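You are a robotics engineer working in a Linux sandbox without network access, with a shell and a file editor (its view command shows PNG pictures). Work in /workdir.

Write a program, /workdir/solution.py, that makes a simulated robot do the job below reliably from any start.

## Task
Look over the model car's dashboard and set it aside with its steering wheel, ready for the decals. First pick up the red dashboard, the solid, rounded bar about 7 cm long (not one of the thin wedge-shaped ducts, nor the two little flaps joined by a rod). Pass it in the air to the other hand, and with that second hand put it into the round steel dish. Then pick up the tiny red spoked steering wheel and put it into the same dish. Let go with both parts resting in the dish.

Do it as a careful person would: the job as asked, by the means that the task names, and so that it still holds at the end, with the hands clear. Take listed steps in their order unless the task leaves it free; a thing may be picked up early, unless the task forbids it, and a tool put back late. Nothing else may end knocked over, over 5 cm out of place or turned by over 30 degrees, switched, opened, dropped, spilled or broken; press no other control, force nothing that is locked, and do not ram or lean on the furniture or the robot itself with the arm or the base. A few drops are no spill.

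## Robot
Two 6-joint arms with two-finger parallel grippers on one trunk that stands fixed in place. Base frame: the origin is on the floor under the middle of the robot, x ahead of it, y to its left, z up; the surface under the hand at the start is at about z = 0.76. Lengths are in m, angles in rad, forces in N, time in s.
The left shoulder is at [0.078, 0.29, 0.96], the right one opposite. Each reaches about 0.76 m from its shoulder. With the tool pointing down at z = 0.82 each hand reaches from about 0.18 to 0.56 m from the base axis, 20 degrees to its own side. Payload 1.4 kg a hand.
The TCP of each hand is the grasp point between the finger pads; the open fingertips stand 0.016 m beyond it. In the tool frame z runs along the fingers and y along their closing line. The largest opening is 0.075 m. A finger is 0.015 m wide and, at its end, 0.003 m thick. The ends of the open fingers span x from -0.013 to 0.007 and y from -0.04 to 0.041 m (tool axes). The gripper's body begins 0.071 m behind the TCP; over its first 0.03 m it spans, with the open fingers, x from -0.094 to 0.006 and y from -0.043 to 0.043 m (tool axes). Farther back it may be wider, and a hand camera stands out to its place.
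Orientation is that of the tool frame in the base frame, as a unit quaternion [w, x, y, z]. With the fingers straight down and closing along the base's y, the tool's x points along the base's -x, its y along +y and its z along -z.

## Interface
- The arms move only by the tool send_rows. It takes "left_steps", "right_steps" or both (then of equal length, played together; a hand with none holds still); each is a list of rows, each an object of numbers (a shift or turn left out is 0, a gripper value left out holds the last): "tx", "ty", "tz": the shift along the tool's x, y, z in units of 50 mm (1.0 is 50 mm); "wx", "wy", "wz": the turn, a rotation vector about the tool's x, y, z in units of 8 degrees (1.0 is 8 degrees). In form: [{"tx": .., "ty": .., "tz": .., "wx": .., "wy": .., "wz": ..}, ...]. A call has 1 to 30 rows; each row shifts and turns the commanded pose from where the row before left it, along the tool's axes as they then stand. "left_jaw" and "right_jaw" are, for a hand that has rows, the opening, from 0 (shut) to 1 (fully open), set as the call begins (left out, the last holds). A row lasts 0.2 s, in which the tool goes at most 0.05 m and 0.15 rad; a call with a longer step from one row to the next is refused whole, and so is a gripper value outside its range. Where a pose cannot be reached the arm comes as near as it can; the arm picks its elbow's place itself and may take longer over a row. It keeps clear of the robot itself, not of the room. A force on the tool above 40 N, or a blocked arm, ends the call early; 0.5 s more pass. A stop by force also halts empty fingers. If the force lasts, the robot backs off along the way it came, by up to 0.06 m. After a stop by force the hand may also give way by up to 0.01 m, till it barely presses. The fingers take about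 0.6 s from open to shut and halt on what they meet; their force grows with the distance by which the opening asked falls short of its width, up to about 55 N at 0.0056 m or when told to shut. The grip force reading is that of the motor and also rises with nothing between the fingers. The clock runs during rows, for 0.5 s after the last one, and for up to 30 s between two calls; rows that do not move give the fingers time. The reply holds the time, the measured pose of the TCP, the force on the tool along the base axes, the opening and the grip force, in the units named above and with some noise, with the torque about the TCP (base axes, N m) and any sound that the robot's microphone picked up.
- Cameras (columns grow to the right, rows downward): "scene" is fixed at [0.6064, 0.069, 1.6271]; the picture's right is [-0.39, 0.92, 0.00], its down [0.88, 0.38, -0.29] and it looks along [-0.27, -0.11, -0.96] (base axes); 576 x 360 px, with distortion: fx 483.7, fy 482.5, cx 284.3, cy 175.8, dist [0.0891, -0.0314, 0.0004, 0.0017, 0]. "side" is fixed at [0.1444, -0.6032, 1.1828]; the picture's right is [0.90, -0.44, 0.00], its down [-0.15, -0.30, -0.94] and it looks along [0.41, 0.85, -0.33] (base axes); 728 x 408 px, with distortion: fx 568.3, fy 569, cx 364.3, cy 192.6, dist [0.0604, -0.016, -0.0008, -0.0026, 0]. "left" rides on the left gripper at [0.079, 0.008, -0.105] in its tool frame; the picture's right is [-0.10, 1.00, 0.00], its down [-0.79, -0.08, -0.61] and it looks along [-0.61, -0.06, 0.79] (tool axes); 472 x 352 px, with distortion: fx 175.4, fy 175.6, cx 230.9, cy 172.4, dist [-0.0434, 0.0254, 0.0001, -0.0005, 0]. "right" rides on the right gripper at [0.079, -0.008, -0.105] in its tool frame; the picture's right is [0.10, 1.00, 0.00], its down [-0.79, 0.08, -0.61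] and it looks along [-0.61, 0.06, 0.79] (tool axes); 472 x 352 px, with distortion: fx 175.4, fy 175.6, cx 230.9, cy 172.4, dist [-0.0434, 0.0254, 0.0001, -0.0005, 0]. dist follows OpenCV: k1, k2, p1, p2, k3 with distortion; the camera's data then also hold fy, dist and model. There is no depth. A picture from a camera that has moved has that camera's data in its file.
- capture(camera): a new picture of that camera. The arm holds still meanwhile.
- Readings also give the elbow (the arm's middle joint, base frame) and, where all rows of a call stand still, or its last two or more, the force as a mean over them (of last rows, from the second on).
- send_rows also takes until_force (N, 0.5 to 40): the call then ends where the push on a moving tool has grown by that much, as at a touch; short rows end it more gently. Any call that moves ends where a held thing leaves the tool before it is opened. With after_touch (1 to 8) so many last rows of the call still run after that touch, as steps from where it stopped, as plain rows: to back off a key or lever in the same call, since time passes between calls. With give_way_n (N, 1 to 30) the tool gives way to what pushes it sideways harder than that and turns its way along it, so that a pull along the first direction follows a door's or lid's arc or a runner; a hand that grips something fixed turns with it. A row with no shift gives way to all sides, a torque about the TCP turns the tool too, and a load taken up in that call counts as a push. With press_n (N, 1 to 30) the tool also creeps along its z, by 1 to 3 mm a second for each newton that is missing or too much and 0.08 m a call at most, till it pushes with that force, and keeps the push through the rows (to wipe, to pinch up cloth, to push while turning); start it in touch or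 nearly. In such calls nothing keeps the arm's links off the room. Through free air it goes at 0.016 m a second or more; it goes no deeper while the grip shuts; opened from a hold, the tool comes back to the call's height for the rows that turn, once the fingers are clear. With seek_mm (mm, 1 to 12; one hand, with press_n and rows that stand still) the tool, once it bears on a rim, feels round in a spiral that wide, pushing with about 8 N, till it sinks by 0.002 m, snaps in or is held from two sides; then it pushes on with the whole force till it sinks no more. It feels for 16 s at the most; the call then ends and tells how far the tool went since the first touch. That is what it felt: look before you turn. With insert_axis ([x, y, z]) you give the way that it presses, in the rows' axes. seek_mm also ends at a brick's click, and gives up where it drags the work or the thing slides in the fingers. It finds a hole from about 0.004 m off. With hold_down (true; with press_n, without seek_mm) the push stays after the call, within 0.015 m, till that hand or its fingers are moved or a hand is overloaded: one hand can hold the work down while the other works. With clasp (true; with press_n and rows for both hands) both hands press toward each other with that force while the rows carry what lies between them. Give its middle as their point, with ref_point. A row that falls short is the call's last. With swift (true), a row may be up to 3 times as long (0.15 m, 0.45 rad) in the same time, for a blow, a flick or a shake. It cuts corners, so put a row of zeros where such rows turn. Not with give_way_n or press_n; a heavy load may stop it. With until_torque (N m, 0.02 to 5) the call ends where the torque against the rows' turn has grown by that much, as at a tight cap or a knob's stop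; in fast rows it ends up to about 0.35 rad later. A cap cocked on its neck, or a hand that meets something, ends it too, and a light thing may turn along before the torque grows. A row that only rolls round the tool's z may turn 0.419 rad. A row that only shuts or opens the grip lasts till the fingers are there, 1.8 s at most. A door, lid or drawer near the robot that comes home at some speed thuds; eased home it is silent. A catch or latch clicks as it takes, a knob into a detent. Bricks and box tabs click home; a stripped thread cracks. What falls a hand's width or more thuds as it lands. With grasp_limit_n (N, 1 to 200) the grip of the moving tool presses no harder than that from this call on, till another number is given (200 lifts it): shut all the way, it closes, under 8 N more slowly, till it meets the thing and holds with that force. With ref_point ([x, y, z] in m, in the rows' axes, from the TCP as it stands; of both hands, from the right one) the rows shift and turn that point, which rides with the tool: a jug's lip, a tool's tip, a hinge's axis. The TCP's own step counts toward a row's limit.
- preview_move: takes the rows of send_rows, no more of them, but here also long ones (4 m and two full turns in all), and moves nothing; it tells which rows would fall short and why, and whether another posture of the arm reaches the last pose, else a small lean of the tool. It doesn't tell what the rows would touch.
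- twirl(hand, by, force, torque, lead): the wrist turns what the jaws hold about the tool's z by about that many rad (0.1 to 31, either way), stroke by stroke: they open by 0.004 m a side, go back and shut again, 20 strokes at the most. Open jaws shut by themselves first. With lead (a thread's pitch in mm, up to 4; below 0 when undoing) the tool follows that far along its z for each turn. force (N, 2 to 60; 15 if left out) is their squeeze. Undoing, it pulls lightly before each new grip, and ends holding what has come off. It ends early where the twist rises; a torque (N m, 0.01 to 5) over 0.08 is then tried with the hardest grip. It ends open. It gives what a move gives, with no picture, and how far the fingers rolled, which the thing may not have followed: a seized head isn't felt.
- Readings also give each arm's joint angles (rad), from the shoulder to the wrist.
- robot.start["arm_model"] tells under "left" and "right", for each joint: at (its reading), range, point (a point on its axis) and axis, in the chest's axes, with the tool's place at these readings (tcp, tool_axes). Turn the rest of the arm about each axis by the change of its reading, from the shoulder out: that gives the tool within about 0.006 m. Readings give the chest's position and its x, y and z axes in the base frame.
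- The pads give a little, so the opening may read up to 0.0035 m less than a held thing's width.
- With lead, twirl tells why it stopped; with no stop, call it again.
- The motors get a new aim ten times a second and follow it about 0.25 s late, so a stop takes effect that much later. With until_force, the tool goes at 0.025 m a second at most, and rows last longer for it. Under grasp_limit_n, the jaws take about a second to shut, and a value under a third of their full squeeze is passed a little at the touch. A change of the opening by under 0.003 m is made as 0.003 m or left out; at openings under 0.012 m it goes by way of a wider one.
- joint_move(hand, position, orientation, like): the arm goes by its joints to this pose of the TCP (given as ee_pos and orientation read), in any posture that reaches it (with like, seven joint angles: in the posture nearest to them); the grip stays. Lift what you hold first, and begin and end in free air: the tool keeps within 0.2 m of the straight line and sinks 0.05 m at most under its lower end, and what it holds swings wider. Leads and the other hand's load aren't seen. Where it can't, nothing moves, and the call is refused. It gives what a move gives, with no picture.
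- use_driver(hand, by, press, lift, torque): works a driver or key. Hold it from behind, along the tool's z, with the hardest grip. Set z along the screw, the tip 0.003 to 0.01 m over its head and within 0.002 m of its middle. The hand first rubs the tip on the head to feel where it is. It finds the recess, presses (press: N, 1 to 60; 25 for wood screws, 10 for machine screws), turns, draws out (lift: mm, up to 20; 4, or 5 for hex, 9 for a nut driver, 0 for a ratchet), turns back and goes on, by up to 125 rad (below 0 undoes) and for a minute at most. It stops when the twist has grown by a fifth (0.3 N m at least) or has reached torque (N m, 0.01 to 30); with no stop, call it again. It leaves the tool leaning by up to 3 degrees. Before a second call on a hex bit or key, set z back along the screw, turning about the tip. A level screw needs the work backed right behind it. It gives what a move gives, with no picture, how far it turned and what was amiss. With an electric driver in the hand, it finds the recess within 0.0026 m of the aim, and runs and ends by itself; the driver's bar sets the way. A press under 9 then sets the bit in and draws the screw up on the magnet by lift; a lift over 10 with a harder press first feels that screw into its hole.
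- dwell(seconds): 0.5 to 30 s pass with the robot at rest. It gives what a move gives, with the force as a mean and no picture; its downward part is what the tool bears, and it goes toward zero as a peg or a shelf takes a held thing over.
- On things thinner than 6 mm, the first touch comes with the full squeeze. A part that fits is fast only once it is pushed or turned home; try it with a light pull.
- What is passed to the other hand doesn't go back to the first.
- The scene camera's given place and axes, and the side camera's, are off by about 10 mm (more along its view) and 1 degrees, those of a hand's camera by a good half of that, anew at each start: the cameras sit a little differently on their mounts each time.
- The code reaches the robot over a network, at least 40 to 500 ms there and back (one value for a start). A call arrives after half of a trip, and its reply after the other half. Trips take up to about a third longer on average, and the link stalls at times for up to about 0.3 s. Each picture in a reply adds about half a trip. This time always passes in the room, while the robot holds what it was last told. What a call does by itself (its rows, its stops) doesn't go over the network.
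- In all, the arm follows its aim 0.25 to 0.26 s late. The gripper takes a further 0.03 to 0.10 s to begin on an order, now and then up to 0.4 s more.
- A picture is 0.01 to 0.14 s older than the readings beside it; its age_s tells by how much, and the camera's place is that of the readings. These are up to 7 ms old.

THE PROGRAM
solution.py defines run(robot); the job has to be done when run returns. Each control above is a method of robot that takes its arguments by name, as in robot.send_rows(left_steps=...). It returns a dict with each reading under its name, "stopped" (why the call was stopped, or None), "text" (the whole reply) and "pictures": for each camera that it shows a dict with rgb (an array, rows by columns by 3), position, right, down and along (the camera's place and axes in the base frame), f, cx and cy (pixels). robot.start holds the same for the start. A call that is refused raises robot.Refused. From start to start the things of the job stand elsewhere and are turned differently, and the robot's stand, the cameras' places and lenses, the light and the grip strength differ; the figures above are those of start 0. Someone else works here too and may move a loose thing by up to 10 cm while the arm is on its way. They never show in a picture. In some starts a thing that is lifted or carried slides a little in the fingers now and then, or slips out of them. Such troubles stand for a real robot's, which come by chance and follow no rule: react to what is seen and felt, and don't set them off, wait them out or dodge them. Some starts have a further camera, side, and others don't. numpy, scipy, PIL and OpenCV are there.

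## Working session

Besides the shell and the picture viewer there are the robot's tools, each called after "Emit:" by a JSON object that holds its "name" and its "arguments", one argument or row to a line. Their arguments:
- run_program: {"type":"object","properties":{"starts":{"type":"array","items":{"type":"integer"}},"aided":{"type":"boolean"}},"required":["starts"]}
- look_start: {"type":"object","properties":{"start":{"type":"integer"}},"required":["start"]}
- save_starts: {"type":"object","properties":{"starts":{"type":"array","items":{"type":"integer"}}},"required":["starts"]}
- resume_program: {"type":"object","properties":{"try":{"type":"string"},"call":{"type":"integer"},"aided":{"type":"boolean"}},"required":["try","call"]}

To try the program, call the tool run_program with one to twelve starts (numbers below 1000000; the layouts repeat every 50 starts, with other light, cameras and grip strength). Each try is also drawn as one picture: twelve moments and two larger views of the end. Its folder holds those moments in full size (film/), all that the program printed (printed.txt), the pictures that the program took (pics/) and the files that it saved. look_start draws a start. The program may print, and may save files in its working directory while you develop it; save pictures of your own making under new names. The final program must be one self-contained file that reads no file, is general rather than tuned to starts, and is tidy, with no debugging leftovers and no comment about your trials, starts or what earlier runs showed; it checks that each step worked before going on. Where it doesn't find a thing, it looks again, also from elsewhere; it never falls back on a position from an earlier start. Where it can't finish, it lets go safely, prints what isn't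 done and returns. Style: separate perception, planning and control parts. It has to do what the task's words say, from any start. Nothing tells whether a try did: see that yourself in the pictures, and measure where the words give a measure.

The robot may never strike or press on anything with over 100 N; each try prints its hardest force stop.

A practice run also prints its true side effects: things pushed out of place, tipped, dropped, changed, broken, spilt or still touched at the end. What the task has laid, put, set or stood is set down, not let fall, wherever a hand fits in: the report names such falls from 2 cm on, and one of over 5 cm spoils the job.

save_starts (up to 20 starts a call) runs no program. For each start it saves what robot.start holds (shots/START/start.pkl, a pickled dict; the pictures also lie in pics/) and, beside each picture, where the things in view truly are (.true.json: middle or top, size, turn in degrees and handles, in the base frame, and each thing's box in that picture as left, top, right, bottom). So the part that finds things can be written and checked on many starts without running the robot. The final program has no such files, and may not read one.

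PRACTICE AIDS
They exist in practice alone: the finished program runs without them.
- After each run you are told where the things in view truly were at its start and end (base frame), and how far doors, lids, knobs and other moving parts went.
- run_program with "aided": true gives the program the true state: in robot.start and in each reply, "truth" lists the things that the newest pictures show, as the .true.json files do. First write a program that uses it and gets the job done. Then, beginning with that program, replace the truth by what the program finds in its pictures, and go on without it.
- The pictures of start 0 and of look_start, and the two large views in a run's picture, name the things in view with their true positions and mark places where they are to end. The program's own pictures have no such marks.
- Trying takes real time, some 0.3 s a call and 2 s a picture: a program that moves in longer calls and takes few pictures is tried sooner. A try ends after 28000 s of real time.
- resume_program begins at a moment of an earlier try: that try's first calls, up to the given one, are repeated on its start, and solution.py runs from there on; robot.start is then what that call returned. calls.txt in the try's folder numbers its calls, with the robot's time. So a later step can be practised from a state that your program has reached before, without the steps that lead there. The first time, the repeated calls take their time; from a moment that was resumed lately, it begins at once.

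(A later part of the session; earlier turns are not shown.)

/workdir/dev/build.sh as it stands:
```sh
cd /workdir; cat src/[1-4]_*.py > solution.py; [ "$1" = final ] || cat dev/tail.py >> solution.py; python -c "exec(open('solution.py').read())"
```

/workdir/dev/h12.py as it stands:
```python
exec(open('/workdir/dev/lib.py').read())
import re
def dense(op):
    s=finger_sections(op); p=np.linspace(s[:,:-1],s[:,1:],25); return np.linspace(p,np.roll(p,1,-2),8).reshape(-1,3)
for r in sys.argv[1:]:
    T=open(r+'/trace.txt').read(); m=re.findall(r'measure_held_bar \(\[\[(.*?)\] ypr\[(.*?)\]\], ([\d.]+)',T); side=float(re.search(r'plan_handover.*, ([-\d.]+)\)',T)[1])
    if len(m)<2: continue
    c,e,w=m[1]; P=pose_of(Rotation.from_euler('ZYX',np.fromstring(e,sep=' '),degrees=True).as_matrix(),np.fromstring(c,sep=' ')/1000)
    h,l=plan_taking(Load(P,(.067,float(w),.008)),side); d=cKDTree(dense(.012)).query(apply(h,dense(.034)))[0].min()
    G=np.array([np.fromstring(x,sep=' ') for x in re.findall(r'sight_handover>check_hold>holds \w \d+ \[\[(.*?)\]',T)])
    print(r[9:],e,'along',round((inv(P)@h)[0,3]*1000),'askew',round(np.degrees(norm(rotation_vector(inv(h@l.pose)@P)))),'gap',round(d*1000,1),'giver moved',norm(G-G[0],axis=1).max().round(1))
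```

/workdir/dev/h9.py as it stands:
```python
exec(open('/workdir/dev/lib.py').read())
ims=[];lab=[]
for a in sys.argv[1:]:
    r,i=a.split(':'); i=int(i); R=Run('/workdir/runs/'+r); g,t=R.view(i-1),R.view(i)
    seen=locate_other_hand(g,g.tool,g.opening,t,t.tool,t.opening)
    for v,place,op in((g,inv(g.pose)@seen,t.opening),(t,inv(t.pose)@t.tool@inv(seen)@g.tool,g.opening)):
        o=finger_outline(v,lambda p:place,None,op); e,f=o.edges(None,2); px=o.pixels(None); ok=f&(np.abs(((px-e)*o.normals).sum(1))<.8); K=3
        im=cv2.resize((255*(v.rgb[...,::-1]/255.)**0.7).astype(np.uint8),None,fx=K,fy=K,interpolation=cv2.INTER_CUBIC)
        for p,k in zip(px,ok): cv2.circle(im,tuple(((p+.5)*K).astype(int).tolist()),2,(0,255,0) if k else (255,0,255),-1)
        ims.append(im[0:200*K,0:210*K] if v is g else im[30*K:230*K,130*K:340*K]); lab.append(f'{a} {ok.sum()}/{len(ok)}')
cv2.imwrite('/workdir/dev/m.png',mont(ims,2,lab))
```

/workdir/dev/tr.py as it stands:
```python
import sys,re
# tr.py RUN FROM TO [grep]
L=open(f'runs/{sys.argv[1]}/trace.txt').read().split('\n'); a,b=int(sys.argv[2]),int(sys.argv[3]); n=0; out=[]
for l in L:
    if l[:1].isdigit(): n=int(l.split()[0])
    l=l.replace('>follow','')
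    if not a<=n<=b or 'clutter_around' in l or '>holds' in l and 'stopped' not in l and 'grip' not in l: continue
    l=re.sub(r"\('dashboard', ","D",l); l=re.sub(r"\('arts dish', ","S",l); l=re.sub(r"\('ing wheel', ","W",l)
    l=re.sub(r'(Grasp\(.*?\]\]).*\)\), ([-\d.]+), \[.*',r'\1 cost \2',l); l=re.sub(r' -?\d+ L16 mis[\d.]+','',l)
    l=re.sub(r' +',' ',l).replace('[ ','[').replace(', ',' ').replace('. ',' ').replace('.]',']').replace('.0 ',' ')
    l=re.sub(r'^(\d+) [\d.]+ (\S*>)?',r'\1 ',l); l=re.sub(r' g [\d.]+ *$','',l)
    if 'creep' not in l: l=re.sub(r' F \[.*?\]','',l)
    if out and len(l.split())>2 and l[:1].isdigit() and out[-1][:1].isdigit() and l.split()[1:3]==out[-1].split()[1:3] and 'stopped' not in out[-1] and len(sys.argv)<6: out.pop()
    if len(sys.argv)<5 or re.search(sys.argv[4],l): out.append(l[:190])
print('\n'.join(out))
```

Emit:
{"name": "run_program", "arguments": {
  "starts": [104,107],
  "aided": true
}}

```text
start 104: the program ran to its end; ended at 353 s after 181 calls; force stops 0; side effects: none; picture: runs/016_start104/film.png
truly, at the start (base frame, m): red dashboard middle [0.424, 0.111, 0.765], turned -141.0 degrees; steel parts dish middle [0.521, -0.079, 0.768], turned -6.0 degrees; red steering wheel middle [0.344, -0.167, 0.762], turned -22.0 degrees; red cabin tub middle [0.556, 0.102, 0.771], turned -70.0 degrees; tweezers leaf middle [0.501, -0.25, 0.763], turned to -0.0 degrees (shut 0.0, open 4.0); steel tweezers middle [0.506, -0.25, 0.764], turned -90.0 degrees; small clear bag middle [0.68, 0.038, 0.763]; red car seat middle [0.675, 0.251, 0.771], turned -150.0 degrees; left-hand red intake duct middle [0.697, 0.215, 0.765], turned -52.0 degrees; red headlamp cover pair middle [0.708, 0.025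, 0.761], turned -99.0 degrees; grey sanding stick middle [0.515, 0.45, 0.762], turned -86.0 degrees
truly, at the end (base frame, m): red dashboard middle [0.519, -0.082, 0.769], turned -142.0 degrees; steel parts dish middle [0.518, -0.079, 0.768], turned -6.0 degrees; red steering wheel middle [0.499, -0.069, 0.766], turned 106.0 degrees; grey sanding stick middle [0.515, 0.45, 0.762], turned -86.0 degrees; tweezers leaf middle [0.501, -0.25, 0.763], turned to -0.0 degrees (shut 0.0, open 4.0); steel tweezers middle [0.506, -0.25, 0.764], turned -90.0 degrees; open kit box middle [0.435, -0.715, 0.784], turned 180.0 degrees; red body shell middle [0.395, -0.761, 0.782], turned -92.0 degrees; clear window piece middle [0.488, -0.689, 0.767], turned -170.0 degrees; rear silver model wheel middle [0.463, -0.737, 0.767], turned -90.0 degrees; rear model tyre middle [0.463, -0.737, 0.767], turned -90.0 degrees; kit box lid middle [0.645, -0.432, 0.78], turned 0.0 degrees; front silver model wheel middle [0.505, -0.72, 0.765], turned -90.0 degrees; steel paint stirrer middle [0.582, 0.628, 0.761], turned 0.0 degrees
truly, parts that move: tweezers leaf turns from 0 (shut) to 4 (open) degrees: -0 at the start, -0 to -0 on the way, -0 at the end
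Both parts lie in the dish.

start 107: the program ran to its end; ended at 531 s after 292 calls; force stops 0; side effects: none; picture: runs/016_start107/film.png
truly, at the start (base frame, m): red dashboard middle [0.448, 0.146, 0.765], turned -125.0 degrees; steel parts dish middle [0.539, -0.018, 0.768], turned 101.0 degrees; red steering wheel middle [0.452, 0.021, 0.762], turned -124.0 degrees; steel tweezers middle [0.506, -0.2, 0.764], turned -90.0 degrees; tweezers leaf middle [0.502, -0.2, 0.763], turned to -0.0 degrees (shut 0.0, open 4.0); grey sanding stick middle [0.515, 0.5, 0.762], turned -86.0 degrees; red cabin tub middle [0.556, 0.153, 0.771], turned -70.0 degrees; black chassis pan middle [0.717, -0.055, 0.77], turned -90.0 degrees
truly, at the end (base frame, m): red dashboard middle [0.549, -0.023, 0.77], turned -131.0 degrees; steel parts dish middle [0.542, -0.016, 0.768], turned 101.0 degrees; red steering wheel middle [0.532, -0.004, 0.766], turned -147.0 degrees; open kit box middle [0.435, -0.665, 0.784], turned -180.0 degrees; red body shell middle [0.395, -0.71, 0.782], turned -92.0 degrees; clear window piece middle [0.488, -0.639, 0.767], turned -170.0 degrees; tweezers leaf middle [0.502, -0.2, 0.763], turned to -0.0 degrees (shut 0.0, open 4.0); rear silver model wheel middle [0.463, -0.687, 0.767], turned -90.0 degrees; rear model tyre middle [0.463, -0.687, 0.767], turned -90.0 degrees; steel tweezers middle [0.506, -0.2, 0.764], turned -90.0 degrees; front silver model wheel middle [0.505, -0.67, 0.765], turned -90.0 degrees; rear silver model wheel middle [0.501, -0.71, 0.767], turned -90.0 degrees; rear model tyre middle [0.501, -0.71, 0.767], turned -90.0 degrees; kit box lid middle [0.645, -0.382, 0.78], turned 0.0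 degrees; front silver model wheel middle [0.485, -0.745, 0.765], turned -90.0 degrees; red cabin tub middle [0.556, 0.153, 0.771], turned -70.0 degrees
truly, parts that move: tweezers leaf turns from 0 (shut) to 4 (open) degrees: -0 at the start, -0 to -0 on the way, -0 at the end
Setback: the part is not where it was seen.
Setback: stopped in row 5 (right hand): the held thing left the tool; the commanded pose is now the measured one.
Both parts lie in the dish.
```

```bash
cd /workdir && sh dev/build.sh; python dev/h12.py runs/016*; python dev/health.py runs/016*
```

```text
start104  5. 15.  1. along 27 askew 15 gap 3.1 giver moved 1.5
start107  7. 13.  2. along 27 askew 13 gap 2.1 giver moved 13.4
016_start104 cal [0.92 0.92] ho [0.72 0.82 0.78] ++ drop 8@5 0@21 grips r11.9 l5.9 r15.8 F9 M0.1 
016_start107 cal [0.96 0.82] ho [0.81 0.87 0.94 0.89 0.93 0.82 0.84] ++++ drop 2@3 12@16 grips r11.8 r13.2 l5.8 r16.4 F8 M0.2 
```

Emit:
{"name": "run_program", "arguments": {
  "starts": [102,115,101,112,119,113,109,110],
  "aided": true
}}

```text
start 102: the program ran to its end; ended at 364 s after 193 calls; force stops 0; side effects: none; picture: runs/017_start102/film.png
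truly, at the start (base frame, m): red dashboard middle [0.552, -0.003, 0.765], turned -57.0 degrees; steel parts dish middle [0.625, -0.131, 0.768], turned -137.0 degrees; red steering wheel middle [0.573, -0.226, 0.762], turned -145.0 degrees; tweezers leaf middle [0.601, -0.3, 0.763], turned to -0.0 degrees (shut 0.0, open 4.0); steel tweezers middle [0.606, -0.3, 0.764], turned -90.0 degrees
truly, at the end (base frame, m): red dashboard middle [0.641, -0.137, 0.773], turned -82.0 degrees; steel parts dish middle [0.623, -0.131, 0.768], turned -131.0 degrees; red steering wheel middle [0.613, -0.128, 0.766], turned 78.0 degrees; grey sanding stick middle [0.615, 0.4, 0.762], turned -86.0 degrees; tweezers leaf middle [0.601, -0.3, 0.763], turned to -0.0 degrees (shut 0.0, open 4.0); steel tweezers middle [0.606, -0.3, 0.764], turned -90.0 degrees
truly, parts that move: tweezers leaf turns from 0 (shut) to 4 (open) degrees: -0 at the start, -0 to -0 on the way, -0 at the end
Both parts lie in the dish.

start 115: the program ran to its end; ended at 336 s after 167 calls; force stops 0; side effects: none; picture: runs/017_start115/film.png
truly, at the start (base frame, m): red dashboard middle [0.545, 0.074, 0.765], turned 27.0 degrees; steel parts dish middle [0.625, -0.077, 0.768], turned 147.0 degrees; red steering wheel middle [0.572, -0.179, 0.762], turned 43.0 degrees; tweezers leaf middle [0.601, -0.3, 0.763], turned to -0.0 degrees (shut 0.0, open 4.0); steel tweezers middle [0.606, -0.3, 0.764], turned -90.0 degrees; grey sanding stick middle [0.615, 0.4, 0.762], turned -86.0 degrees; turntable button middle [0.361, 0.79, 0.776], slid to -0.0 (shut 0.0, open 0.002); turntable platter middle [0.47, 0.79, 0.789], turned to 0.0 degrees (shut 0.0, open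 360.0); display turntable middle [0.459, 0.79, 0.773], turned -90.0 degrees
truly, at the end (base frame, m): red dashboard middle [0.625, -0.079, 0.774], turned -85.0 degrees; steel parts dish middle [0.624, -0.08, 0.768], turned 148.0 degrees; red steering wheel middle [0.608, -0.079, 0.766], turned 42.0 degrees; grey sanding stick middle [0.615, 0.4, 0.762], turned -86.0 degrees; tweezers leaf middle [0.601, -0.3, 0.763], turned to -0.0 degrees (shut 0.0, open 4.0); steel tweezers middle [0.606, -0.3, 0.764], turned -90.0 degrees
truly, parts that move: tweezers leaf turns from 0 (shut) to 4 (open) degrees: -0 at the start, -0 to -0 on the way, -0 at the end; turntable button slides from 0 (shut) to 2 (open) mm: -0 at the start, -0 to -0 on the way, -0 at the end; turntable platter turns from 0 (shut) to 360 (open) degrees: 0 at the start, 0 to 0 on the way, 0 at the end
Both parts lie in the dish.

start 101: the program ran to its end; ended at 542 s after 270 calls; force stops 0; side effects: none; picture: runs/017_start101/film.png
truly, at the start (base frame, m): red dashboard middle [0.505, 0.044, 0.765], turned -57.0 degrees; steel parts dish middle [0.593, -0.028, 0.768], turned 94.0 degrees; red steering wheel middle [0.536, -0.117, 0.762], turned -136.0 degrees; red cabin tub middle [0.606, 0.102, 0.771], turned -70.0 degrees; steel tweezers middle [0.556, -0.25, 0.764], turned -90.0 degrees; tweezers leaf middle [0.551, -0.25, 0.763], turned to -0.0 degrees (shut 0.0, open 4.0)
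truly, at the end (base frame, m): red dashboard middle [0.579, -0.035, 0.773], turned -68.0 degrees; steel parts dish middle [0.583, -0.033, 0.768], turned 100.0 degrees; red steering wheel middle [0.562, -0.036, 0.766], turned 117.0 degrees; tweezers leaf middle [0.551, -0.25, 0.763], turned to -0.0 degrees (shut 0.0, open 4.0); steel tweezers middle [0.556, -0.25, 0.764], turned -90.0 degrees; open kit box middle [0.485, -0.715, 0.784], turned 180.0 degrees; red body shell middle [0.445, -0.761, 0.782], turned -92.0 degrees; clear window piece middle [0.538, -0.689, 0.767], turned -170.0 degrees; rear silver model wheel middle [0.513, -0.737, 0.767], turned -90.0 degrees; rear model tyre middle [0.513, -0.737, 0.767], turned -90.0 degrees
truly, parts that move: tweezers leaf turns from 0 (shut) to 4 (open) degrees: -0 at the start, -0 to -0 on the way, -0 at the end
Setback: the hands do not see each other.
Setback: the part is out of reach.
Both parts lie in the dish.

start 112: the program ran to its end; ended at 319 s after 166 calls; force stops 0; side effects: none; picture: runs/017_start112/film.png
truly, at the start (base frame, m): red dashboard middle [0.54, 0.059, 0.765], turned -112.0 degrees; steel parts dish middle [0.615, -0.089, 0.768], turned 47.0 degrees; red steering wheel middle [0.521, -0.234, 0.762], turned -31.0 degrees; tweezers leaf middle [0.601, -0.3, 0.763], turned to -0.0 degrees (shut 0.0, open 4.0); steel tweezers middle [0.606, -0.3, 0.764], turned -90.0 degrees; grey sanding stick middle [0.615, 0.4, 0.762], turned -86.0 degrees; turntable button middle [0.361, 0.79, 0.776], slid to -0.0 (shut 0.0, open 0.002); turntable platter middle [0.47, 0.79, 0.789], turned to 0.0 degrees (shut 0.0, open 360.0); display turntable middle [0.459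, 0.79, 0.773], turned -90.0 degrees
truly, at the end (base frame, m): red dashboard middle [0.617, -0.09, 0.77], turned -73.0 degrees; steel parts dish middle [0.61, -0.092, 0.768], turned 47.0 degrees; red steering wheel middle [0.593, -0.095, 0.766], turned -179.0 degrees; grey sanding stick middle [0.615, 0.4, 0.762], turned -86.0 degrees; tweezers leaf middle [0.601, -0.3, 0.763], turned to -0.0 degrees (shut 0.0, open 4.0); steel tweezers middle [0.606, -0.3, 0.764], turned -90.0 degrees
truly, parts that move: tweezers leaf turns from 0 (shut) to 4 (open) degrees: -0 at the start, -0 to -0 on the way, -0 at the end; turntable button slides from 0 (shut) to 2 (open) mm: -0 at the start, -0 to -0 on the way, -0 at the end; turntable platter turns from 0 (shut) to 360 (open) degrees: 0 at the start, 0 to 0 on the way, 0 at the end
Both parts lie in the dish.

start 119: the program ran to its end; ended at 301 s after 152 calls; force stops 0; side effects: none; picture: runs/017_start119/film.png
truly, at the start (base frame, m): red dashboard middle [0.533, 0.133, 0.765], turned 83.0 degrees; steel parts dish middle [0.637, -0.07, 0.768], turned -101.0 degrees; red steering wheel middle [0.52, -0.08, 0.762], turned 15.0 degrees; grey sanding stick middle [0.615, 0.45, 0.762], turned -86.0 degrees; tweezers leaf middle [0.601, -0.25, 0.763], turned to -0.0 degrees (shut 0.0, open 4.0); steel tweezers middle [0.606, -0.25, 0.764], turned -90.0 degrees; turntable button middle [0.361, 0.84, 0.776], slid to -0.0 (shut 0.0, open 0.002)
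truly, at the end (base frame, m): red dashboard middle [0.629, -0.068, 0.771], turned 114.0 degrees; steel parts dish middle [0.628, -0.068, 0.768], turned -102.0 degrees; red steering wheel middle [0.611, -0.076, 0.766], turned -10.0 degrees; tweezers leaf middle [0.601, -0.25, 0.763], turned to -0.0 degrees (shut 0.0, open 4.0); steel tweezers middle [0.606, -0.25, 0.764], turned -90.0 degrees; red body shell middle [0.495, -0.761, 0.782], turned -92.0 degrees; open kit box middle [0.535, -0.715, 0.784], turned 180.0 degrees
truly, parts that move: tweezers leaf turns from 0 (shut) to 4 (open) degrees: -0 at the start, -0 to -0 on the way, -0 at the end; turntable button slides from 0 (shut) to 2 (open) mm: -0 at the start, -0 to -0 on the way, -0 at the end
Both parts lie in the dish.

start 113: the program ran to its end; ended at 344 s after 192 calls; force stops 0; side effects: none; picture: runs/017_start113/film.png
truly, at the start (base frame, m): red dashboard middle [0.498, 0.152, 0.765], turned 2.0 degrees; steel parts dish middle [0.639, -0.066, 0.768], turned 67.0 degrees; red steering wheel middle [0.473, -0.094, 0.762], turned 165.0 degrees; tweezers leaf middle [0.601, -0.25, 0.763], turned to -0.0 degrees (shut 0.0, open 4.0); steel tweezers middle [0.606, -0.25, 0.764], turned -90.0 degrees; grey sanding stick middle [0.615, 0.45, 0.762], turned -86.0 degrees
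truly, at the end (base frame, m): red dashboard middle [0.643, -0.068, 0.774], turned -81.0 degrees; steel parts dish middle [0.632, -0.069, 0.768], turned 71.0 degrees; red steering wheel middle [0.614, -0.072, 0.766], turned -75.0 degrees; tweezers leaf middle [0.601, -0.25, 0.763], turned to -0.0 degrees (shut 0.0, open 4.0); steel tweezers middle [0.606, -0.25, 0.764], turned -90.0 degrees; red body shell middle [0.495, -0.761, 0.782], turned -92.0 degrees; open kit box middle [0.535, -0.715, 0.784], turned 180.0 degrees
truly, parts that move: tweezers leaf turns from 0 (shut) to 4 (open) degrees: -0 at the start, -0 to -0 on the way, -0 at the end
Both parts lie in the dish.

start 109: the program ran to its end; ended at 292 s after 157 calls; force stops 0; side effects: none; picture: runs/017_start109/film.png
truly, at the start (base frame, m): red dashboard middle [0.502, 0.091, 0.765], turned -176.0 degrees; steel parts dish middle [0.588, -0.095, 0.768], turned 126.0 degrees; red steering wheel middle [0.477, -0.154, 0.762], turned 36.0 degrees; tweezers leaf middle [0.551, -0.25, 0.763], turned to -0.0 degrees (shut 0.0, open 4.0); steel tweezers middle [0.556, -0.25, 0.764], turned -90.0 degrees; grey sanding stick middle [0.565, 0.45, 0.762], turned -86.0 degrees; red cabin tub middle [0.606, 0.102, 0.771], turned -70.0 degrees
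truly, at the end (base frame, m): red dashboard middle [0.594, -0.092, 0.771], turned 141.0 degrees; steel parts dish middle [0.586, -0.097, 0.768], turned 129.0 degrees; red steering wheel middle [0.573, -0.105, 0.766], turned -20.0 degrees; grey sanding stick middle [0.565, 0.45, 0.762], turned -86.0 degrees; tweezers leaf middle [0.551, -0.25, 0.763], turned to -0.0 degrees (shut 0.0, open 4.0); steel tweezers middle [0.556, -0.25, 0.764], turned -90.0 degrees; open kit box middle [0.485, -0.715, 0.784], turned 180.0 degrees; red body shell middle [0.445, -0.761, 0.782], turned -92.0 degrees; clear window piece middle [0.538, -0.689, 0.767], turned -170.0 degrees
truly, parts that move: tweezers leaf turns from 0 (shut) to 4 (open) degrees: -0 at the start, -0 to -0 on the way, -0 at the end
Both parts lie in the dish.

start 110: the program ran to its end; ended at 300 s after 166 calls; force stops 0; side effects: none; picture: runs/017_start110/film.png
truly, at the start (base frame, m): red dashboard middle [0.452, 0.204, 0.765], turned 79.0 degrees; steel parts dish middle [0.567, -0.036, 0.768], turned -83.0 degrees; red steering wheel middle [0.483, -0.036, 0.762], turned 99.0 degrees; red cabin tub middle [0.606, 0.102, 0.771], turned -70.0 degrees; steel tweezers middle [0.556, -0.25, 0.764], turned -90.0 degrees; tweezers leaf middle [0.551, -0.25, 0.763], turned to -0.0 degrees (shut 0.0, open 4.0); grey sanding stick middle [0.565, 0.45, 0.762], turned -86.0 degrees; red car seat middle [0.725, 0.251, 0.771], turned -150.0 degrees; left-hand red intake duct middle [0.747, 0.215, 0.765], turned -52.0 degrees
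truly, at the end (base frame, m): red dashboard middle [0.571, -0.036, 0.771], turned 121.0 degrees; steel parts dish middle [0.563, -0.038, 0.768], turned -83.0 degrees; red steering wheel middle [0.548, -0.045, 0.766], turned 125.0 degrees; grey sanding stick middle [0.565, 0.45, 0.762], turned -86.0 degrees; tweezers leaf middle [0.551, -0.25, 0.763], turned to -0.0 degrees (shut 0.0, open 4.0); steel tweezers middle [0.556, -0.25, 0.764], turned -90.0 degrees; open kit box middle [0.485, -0.715, 0.784], turned 180.0 degrees; red body shell middle [0.445, -0.761, 0.782], turned -92.0 degrees
truly, parts that move: tweezers leaf turns from 0 (shut) to 4 (open) degrees: -0 at the start, -0 to -0 on the way, -0 at the end
Both parts lie in the dish.
```

```bash
cd /workdir && python dev/h12.py runs/017*; python dev/health.py runs/017*
```

```text
start101 1. 1. 0. along 19 askew 0 gap 10.7 giver moved 2.8
start102  6. 28.  3. along 26 askew 0 gap 7.5 giver moved 1.1
start109 10. 13.  2. along 27 askew 4 gap 7.6 giver moved 1.1
start110 8. 3. 0. along 26 askew 0 gap 8.6 giver moved 0.5
start112   9. -15.  -2. along 27 askew 0 gap 11.0 giver moved 0.5
start113 4. 8. 1. along 21 askew 0 gap 9.9 giver moved 0.6
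start115  1. 19.  0. along 21 askew 0 gap 9.3 giver moved 1.0
start119 -7. -8.  1. along 20 askew 0 gap 14.0 giver moved 0.8
017_start101 cal [0.97 0.92] ho [0.47 0.83 0.9  0.66 0.89 0.92] ++ drop 6@3 6@19 grips l13.0 l13.0 r8.8 r16.5 F8 M0.2 
017_start102 cal [0.94 0.94] ho [0.61 0.78 0.77 0.79 0.77] ++ drop 7@12 3@11 grips l12.8 r5.4 r16.2 F7 M0.2 
017_start109 cal [0.9  0.94] ho [0.9  0.77 0.75 0.78] ++ drop 6@3 6@18 grips l13.0 r5.7 r16.0 F11 M0.2 
017_start110 cal [0.91 0.93] ho [0.9  0.87 0.94 0.9 ] ++ drop 7@4 5@19 grips l13.2 r5.8 r16.6 F7 M0.2 
017_start112 cal [0.95 0.94] ho [0.94 0.94 0.99] ++ drop 8@3 6@20 grips l12.6 r5.9 r16.2 F10 M0.2 
017_start113 cal [0.91 0.87] ho [0.79 0.85 0.81] ++ drop 4@0 7@21 grips l13.0 r8.7 r16.3 F10 M0.2 
017_start115 cal [0.91 0.84] ho [0.73 0.8  0.83 0.93] ++ drop 2@3 5@18 grips l12.7 r9.1 r16.2 F8 M0.2 
017_start119 cal [0.9  0.92] ho [0.87 0.98 0.98] ++ drop 6@3 9@15 grips l12.8 r9.6 r15.7 F8 M0.1 
```

```bash
cd /workdir && a=$(awk '/^[0-9]/{n=$1} /locate_other_hand/{print n; exit}' runs/017_start101/trace.txt); b=$(awk '/^[0-9]/{n=$1} /locate_other_hand/{print n; exit}' runs/017_start102/trace.txt); sed -i 's/^ims=\[\];lab=\[\]/ims=[];lab=[]; _f=fit_fingers; fit_fingers=lambda *a,**k:(_f(*a,**k)[0],1)/; s/K=3/K=2/; s/im\[0:200\*K,0:210\*K\]/im[30*K:230*K,0:210*K]/; s/mont(ims,2/mont(ims,4/; s/,2,(0,255,0)/,1,(0,255,0)/' dev/h9.py; python dev/h9.py 017_start101:$a 017_start102:$b; python dev/tr.py 017_start101 0 300 'fit_fingers|!!|find_dash|plan_dash' | cut -c1-110 | sed -n '12,24p'; python dev/tr.py 017_start102 0 300 'measure|fit_fing|plan_rel' | cut -c1-110; python dev/tr.py 017_start102 60 135 'right \[|locate_dish' | sed 's/ W\[.*//'
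```

```text
 find_dashboards (Part([503.3 36.2] -56 L66 mis0.6))
 find_dashboards (Part([506.4 34.9] -56 L69 mis0.5))
 find_dashboards (Part([504 37.2] -56 L68 mis0.6))
 fit_fingers ([[-0.9 13.9 -17.2] ypr[-3 1 5]] 0.4713)
 !! Setback: the hands do not see each other.
 find_dashboards (Part([762.4 185.8] -43 L59 mis7.2))
 plan_dashboard_grasp None
 plan_dashboard_grasp None
 plan_dashboard_grasp None
 !! Setback: the part is out of reach.
 find_dashboards ()
 find_dashboards (Part([404.9 236 ] 3 L69 mis0.1))
 plan_dashboard_grasp Grasp([[409.9 237.5 776 ] ypr[-177 0 -180]] cost 0.1892
 fit_fingers ([[-1.7 0.9 -0.6] ypr[-0 0 1]] 0.9403)
 fit_fingers ([[0.9 4.8 -4 ] ypr[0 0 1]] 0.9433)
 plan_release ([[610 -88.3 784.5] ypr[-76 9 -155]] 6.7031)
 plan_release ([[597.5 -122 783.9] ypr[36 4 135]] 12.0970)
 fit_fingers ([[-20.9 -21.8 -8.3] ypr[-2 2 -3]] 0.6104)
 measure_held_bar ([[2.5 -3.4 10.8] ypr[3 24 1]] 0.0180)
 fit_fingers ([[-12.3 -18.7 -16.8] ypr[2 -4 3]] 0.7829)
 measure_held_bar ([[5.8 -3.8 10.2] ypr[6 28 3]] 0.0181)
 fit_fingers ([[-11.8 -15 -17.9] ypr[-0 -8 4]] 0.7705)
 fit_fingers ([[-10.2 -13.4 -14.8] ypr[-4 1 -3]] 0.7925)
 fit_fingers ([[-10.3 -14.7 -14.9] ypr[-3 1 -1]] 0.7714)
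 plan_release ([[606.6 -89.7 783.8] ypr[-66 9 -155]] 7.7585)
 plan_release ([[612.1 -119 773.1] ypr[-66 9 -155]] 6.7889)
 plan_release ([[609.4 -145.7 775.2] ypr[-61 -5 -165]] 0.4438)
73 right [D[410 -8 820] -52 48) S[625 -131 768] -137 0)
87 right [D[616 -111 826] -66 59) S[625 -131 768] -137 0)
 locate_dish Dish([0.6245 -0.1414 0.7662])
90 right [D[622 -142 814] -67 59) S[625 -131 768] -137 0)
 locate_dish Dish([0.6252 -0.1407 0.7646])
93 right [D[623 -143 799] -67 60) S[625 -131 768] -137 0)
 locate_dish Dish([0.6267 -0.1396 0.7639])
110 right [D[633 -142 783] -67 56) S[626 -132 772] -133 8)
 locate_dish Dish([0.6297 -0.1364 0.7654])
117 right [D[636 -138 776] -72 91) S[626 -131 768] -132 0)
 locate_dish Dish([0.6259 -0.1413 0.7716])
133 right [D[636 -138 776] -72 91) S[626 -131 768] -132 0)
```

View /workdir/dev/m.png

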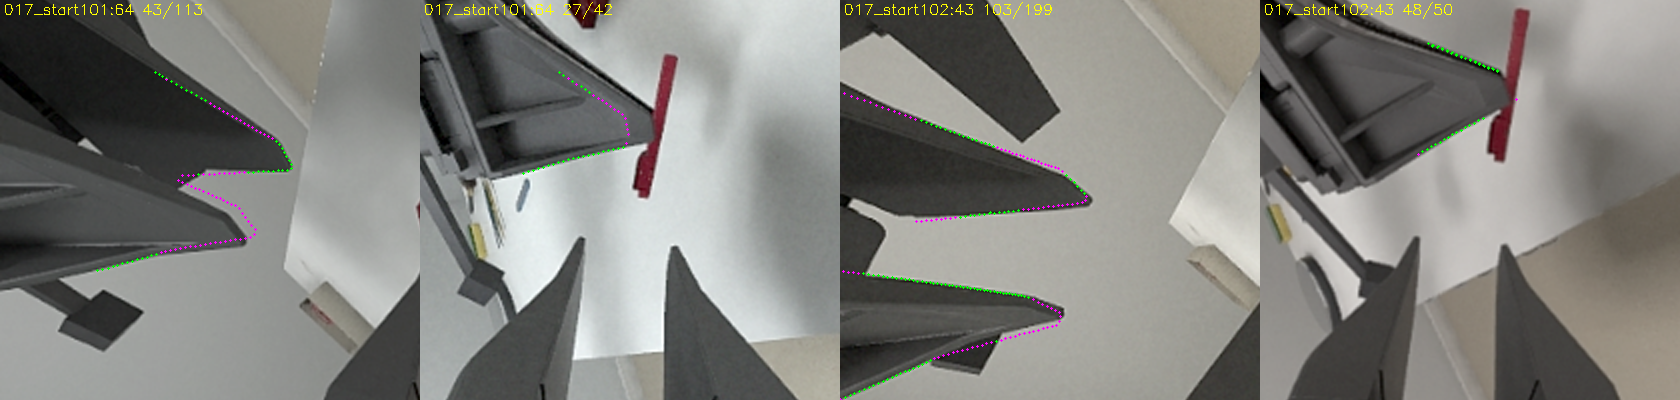

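```bash
cd /workdir && wc -l src/*.py && cat src/1_head.py && cat dev/build.sh
```

```text
  152 src/1_head.py
  445 src/2_perception.py
  274 src/3_planning.py
  443 src/4_control.py
 1314 total
"""Set a model car's dashboard and steering wheel aside in the steel dish.

One hand picks the dashboard up and passes it in the air to the other, which lays it in the
dish; the steering wheel is then laid beside it. The fixed cameras only tell roughly where
things are. Every grasp and release is aimed with the hand cameras, relative to the fingers.

Poses are 4x4 matrices; lengths are in m and angles in rad.
"""
from collections import Counter
from contextlib import suppress
from dataclasses import dataclass, replace
from functools import partial
from itertools import cycle

import cv2
import numpy as np
from numpy.linalg import inv, norm
from scipy import ndimage
from scipy.linalg import block_diag
from scipy.spatial import cKDTree
from scipy.spatial.transform import Rotation

DEG = np.pi / 180
DOWN = np.array([0.0, 0.0, -1.0])
STILL = np.eye(4)
NO_POINTS = np.zeros((0, 2))
TABLE_Z = 0.76
BENCH_MIDDLE = np.array([0.5, 0.0, TABLE_Z])
BENCH_RADIUS = 0.48
BENCH_NEAREST_X = 0.25
REACH = 0.72
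COARSEST_PIXEL = 0.0037

DASHBOARD_LENGTH = 0.067
DASHBOARD_THICKNESS = 0.008
DASHBOARD_WIDTHS = np.array([11.5, 18, 18, 13, 12.5, 11.5, 7.5, 5.5]) / 1000  # hood end first
WHEEL_RADIUS = 0.008
WHEEL_RIM_HEIGHTS = (0.003, 0.0003)  # lying face up, and face down
DISH_RADIUS = 0.042
DISH_FLOOR_RADIUS = 0.029
DISH_HEIGHT = 0.017
DISH_DEPTH = 0.0155

FULL_OPENING = 0.075
TIP_Z = 0.016
FINGER_EDGE_X = 0.006
# Sections of a finger from tip to root, in tool axes: z, x of the sloping edge, and the
# thickness at the straight and at the sloping edge.
FINGER_SECTIONS = ((TIP_Z, -0.0050, 0.0027, 0.002), (-0.0114, -0.0293, 0.0075, 0.003),
                   (-0.035, -0.0502, 0.0172, 0.005), (-0.060, -0.0940, 0.0330, 0.015))
# The outermost corners of the fingers' roots and of the hand camera.
BODY_POINTS = np.array([(x, side * y, z) for side in (-1, 1) for x, y, z in (
    (-0.110, 0.045, -0.055), (0.006, 0.045, -0.055), (0.075, 0.030, -0.090), (0.108, 0.030, -0.110))])
CAMERA_PLACE = (0.079, 0.0, -0.105)
PINCH_Z = 0.013
# How far each joint trails its aim before friction lets it move.
JOINT_LAG = np.array([0.2, 0.6, 0.25, 0.1, 0.2, 0.25]) * DEG

# Fingertip heights at which a hand stops to look on its way down.
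OVER_PART = (0.06, 0.02)
OVER_RIM = (0.026, 0.010)
CARRY_HEIGHT = 0.04
HANDOVER_HEIGHT = 0.06
HANDOVER_SPACING = 0.023
STANDOFFS = (0.06, 0.03)
TAKING_OPENING = 0.034
FINGER_GAP = 0.011
RELEASE_GAP = 0.009
DASHBOARD_GRIP = 20
WHEEL_GRIP = 8
STEP_LIMIT = 30
REPEAT_LIMIT = 5
# The tool orientations from which plans are chosen.
HEADINGS = np.arange(0, 360, 10) * DEG
ROLLS = np.arange(-50, 51, 5) * DEG
PITCHES = np.arange(-35, 16, 5) * DEG
# Holds on the dashboard: the end left free (1 is the thin one), and the offset from its middle
# toward the thin end.
HOLDS = ((1, 0.0), (-1, 0.005))
# Places and headings from which the left hand looks over the bench; mirrored for the right.
LOOKOUTS = ((0.40, 0.15, -20 * DEG), (0.46, 0.02, -35 * DEG), (0.30, 0.05, -45 * DEG), (0.42, 0.32, 5 * DEG))


class Setback(Exception):
    """A step did not work; the job may try again."""


# --------------------------------------------------------------------------------------------
# Geometry
# --------------------------------------------------------------------------------------------

def pose_of(axes=np.eye(3), origin=(0, 0, 0)):
    """A pose, or a stack of poses for a stack of axes."""
    pose = np.tile(np.eye(4), np.shape(axes)[:-2] + (1, 1))
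    pose[..., :3, :3], pose[..., :3, 3] = axes, origin
    return pose


def shift(x=0.0, y=0.0, z=0.0):
    return pose_of(origin=(x, y, z))


def turn(x=0.0, y=0.0, z=0.0):
    return pose_of(cv2.Rodrigues(np.array([x, y, z], float))[0])


def nudge(parameters):
    """Poses from three shifts and a rotation vector each."""
    return pose_of(Rotation.from_rotvec(parameters[..., 3:]).as_matrix(), parameters[..., :3])


def rotation_vector(pose):
    return Rotation.from_matrix(pose[..., :3, :3]).as_rotvec()


def close_to(pose, other, distance, angle):
    """Whether two poses agree, heights aside."""
    return norm((pose - other)[:2, 3]) < distance and norm(rotation_vector(inv(pose) @ other)) < angle


def apply(pose, points):
    """Transform points by one pose or by a stack of poses."""
    return np.asarray(points) @ np.swapaxes(pose[..., :3, :3], -1, -2) + (
        pose[..., None, :3, 3] if pose.ndim > 2 else pose[:3, 3])


def unit(vectors):
    return vectors / (norm(vectors, axis=-1, keepdims=True) + 1e-12)


def grid(*axes):
    return np.stack(np.meshgrid(*axes, indexing="ij"), -1)


def circle(radius, count):
    bearings = np.linspace(0, 2 * np.pi, count, endpoint=False)
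    return radius * np.column_stack([np.cos(bearings), np.sin(bearings), np.zeros(count)])


def finger_sections(opening):
    """Corners of both fingers, indexed by finger, section and corner."""
    finger = np.array([[(FINGER_EDGE_X, 0, z), (FINGER_EDGE_X, straight, z), (x, sloping, z), (x, 0, z)]
                       for z, x, straight, sloping in FINGER_SECTIONS]) + (0, opening / 2, 0)
    return np.stack([finger, finger * (1, -1, 1)])


def fingertip_points(opening):
    """Points along the edges of the last few centimetres of both fingers."""
    sections = finger_sections(opening)
    return np.linspace(sections[:, 0], sections[:, 1], 8).reshape(-1, 3)


cd /workdir; cat src/[1-4]_*.py > solution.py; [ "$1" = final ] || cat dev/tail.py >> solution.py; python -c "exec(open('solution.py').read())"
```

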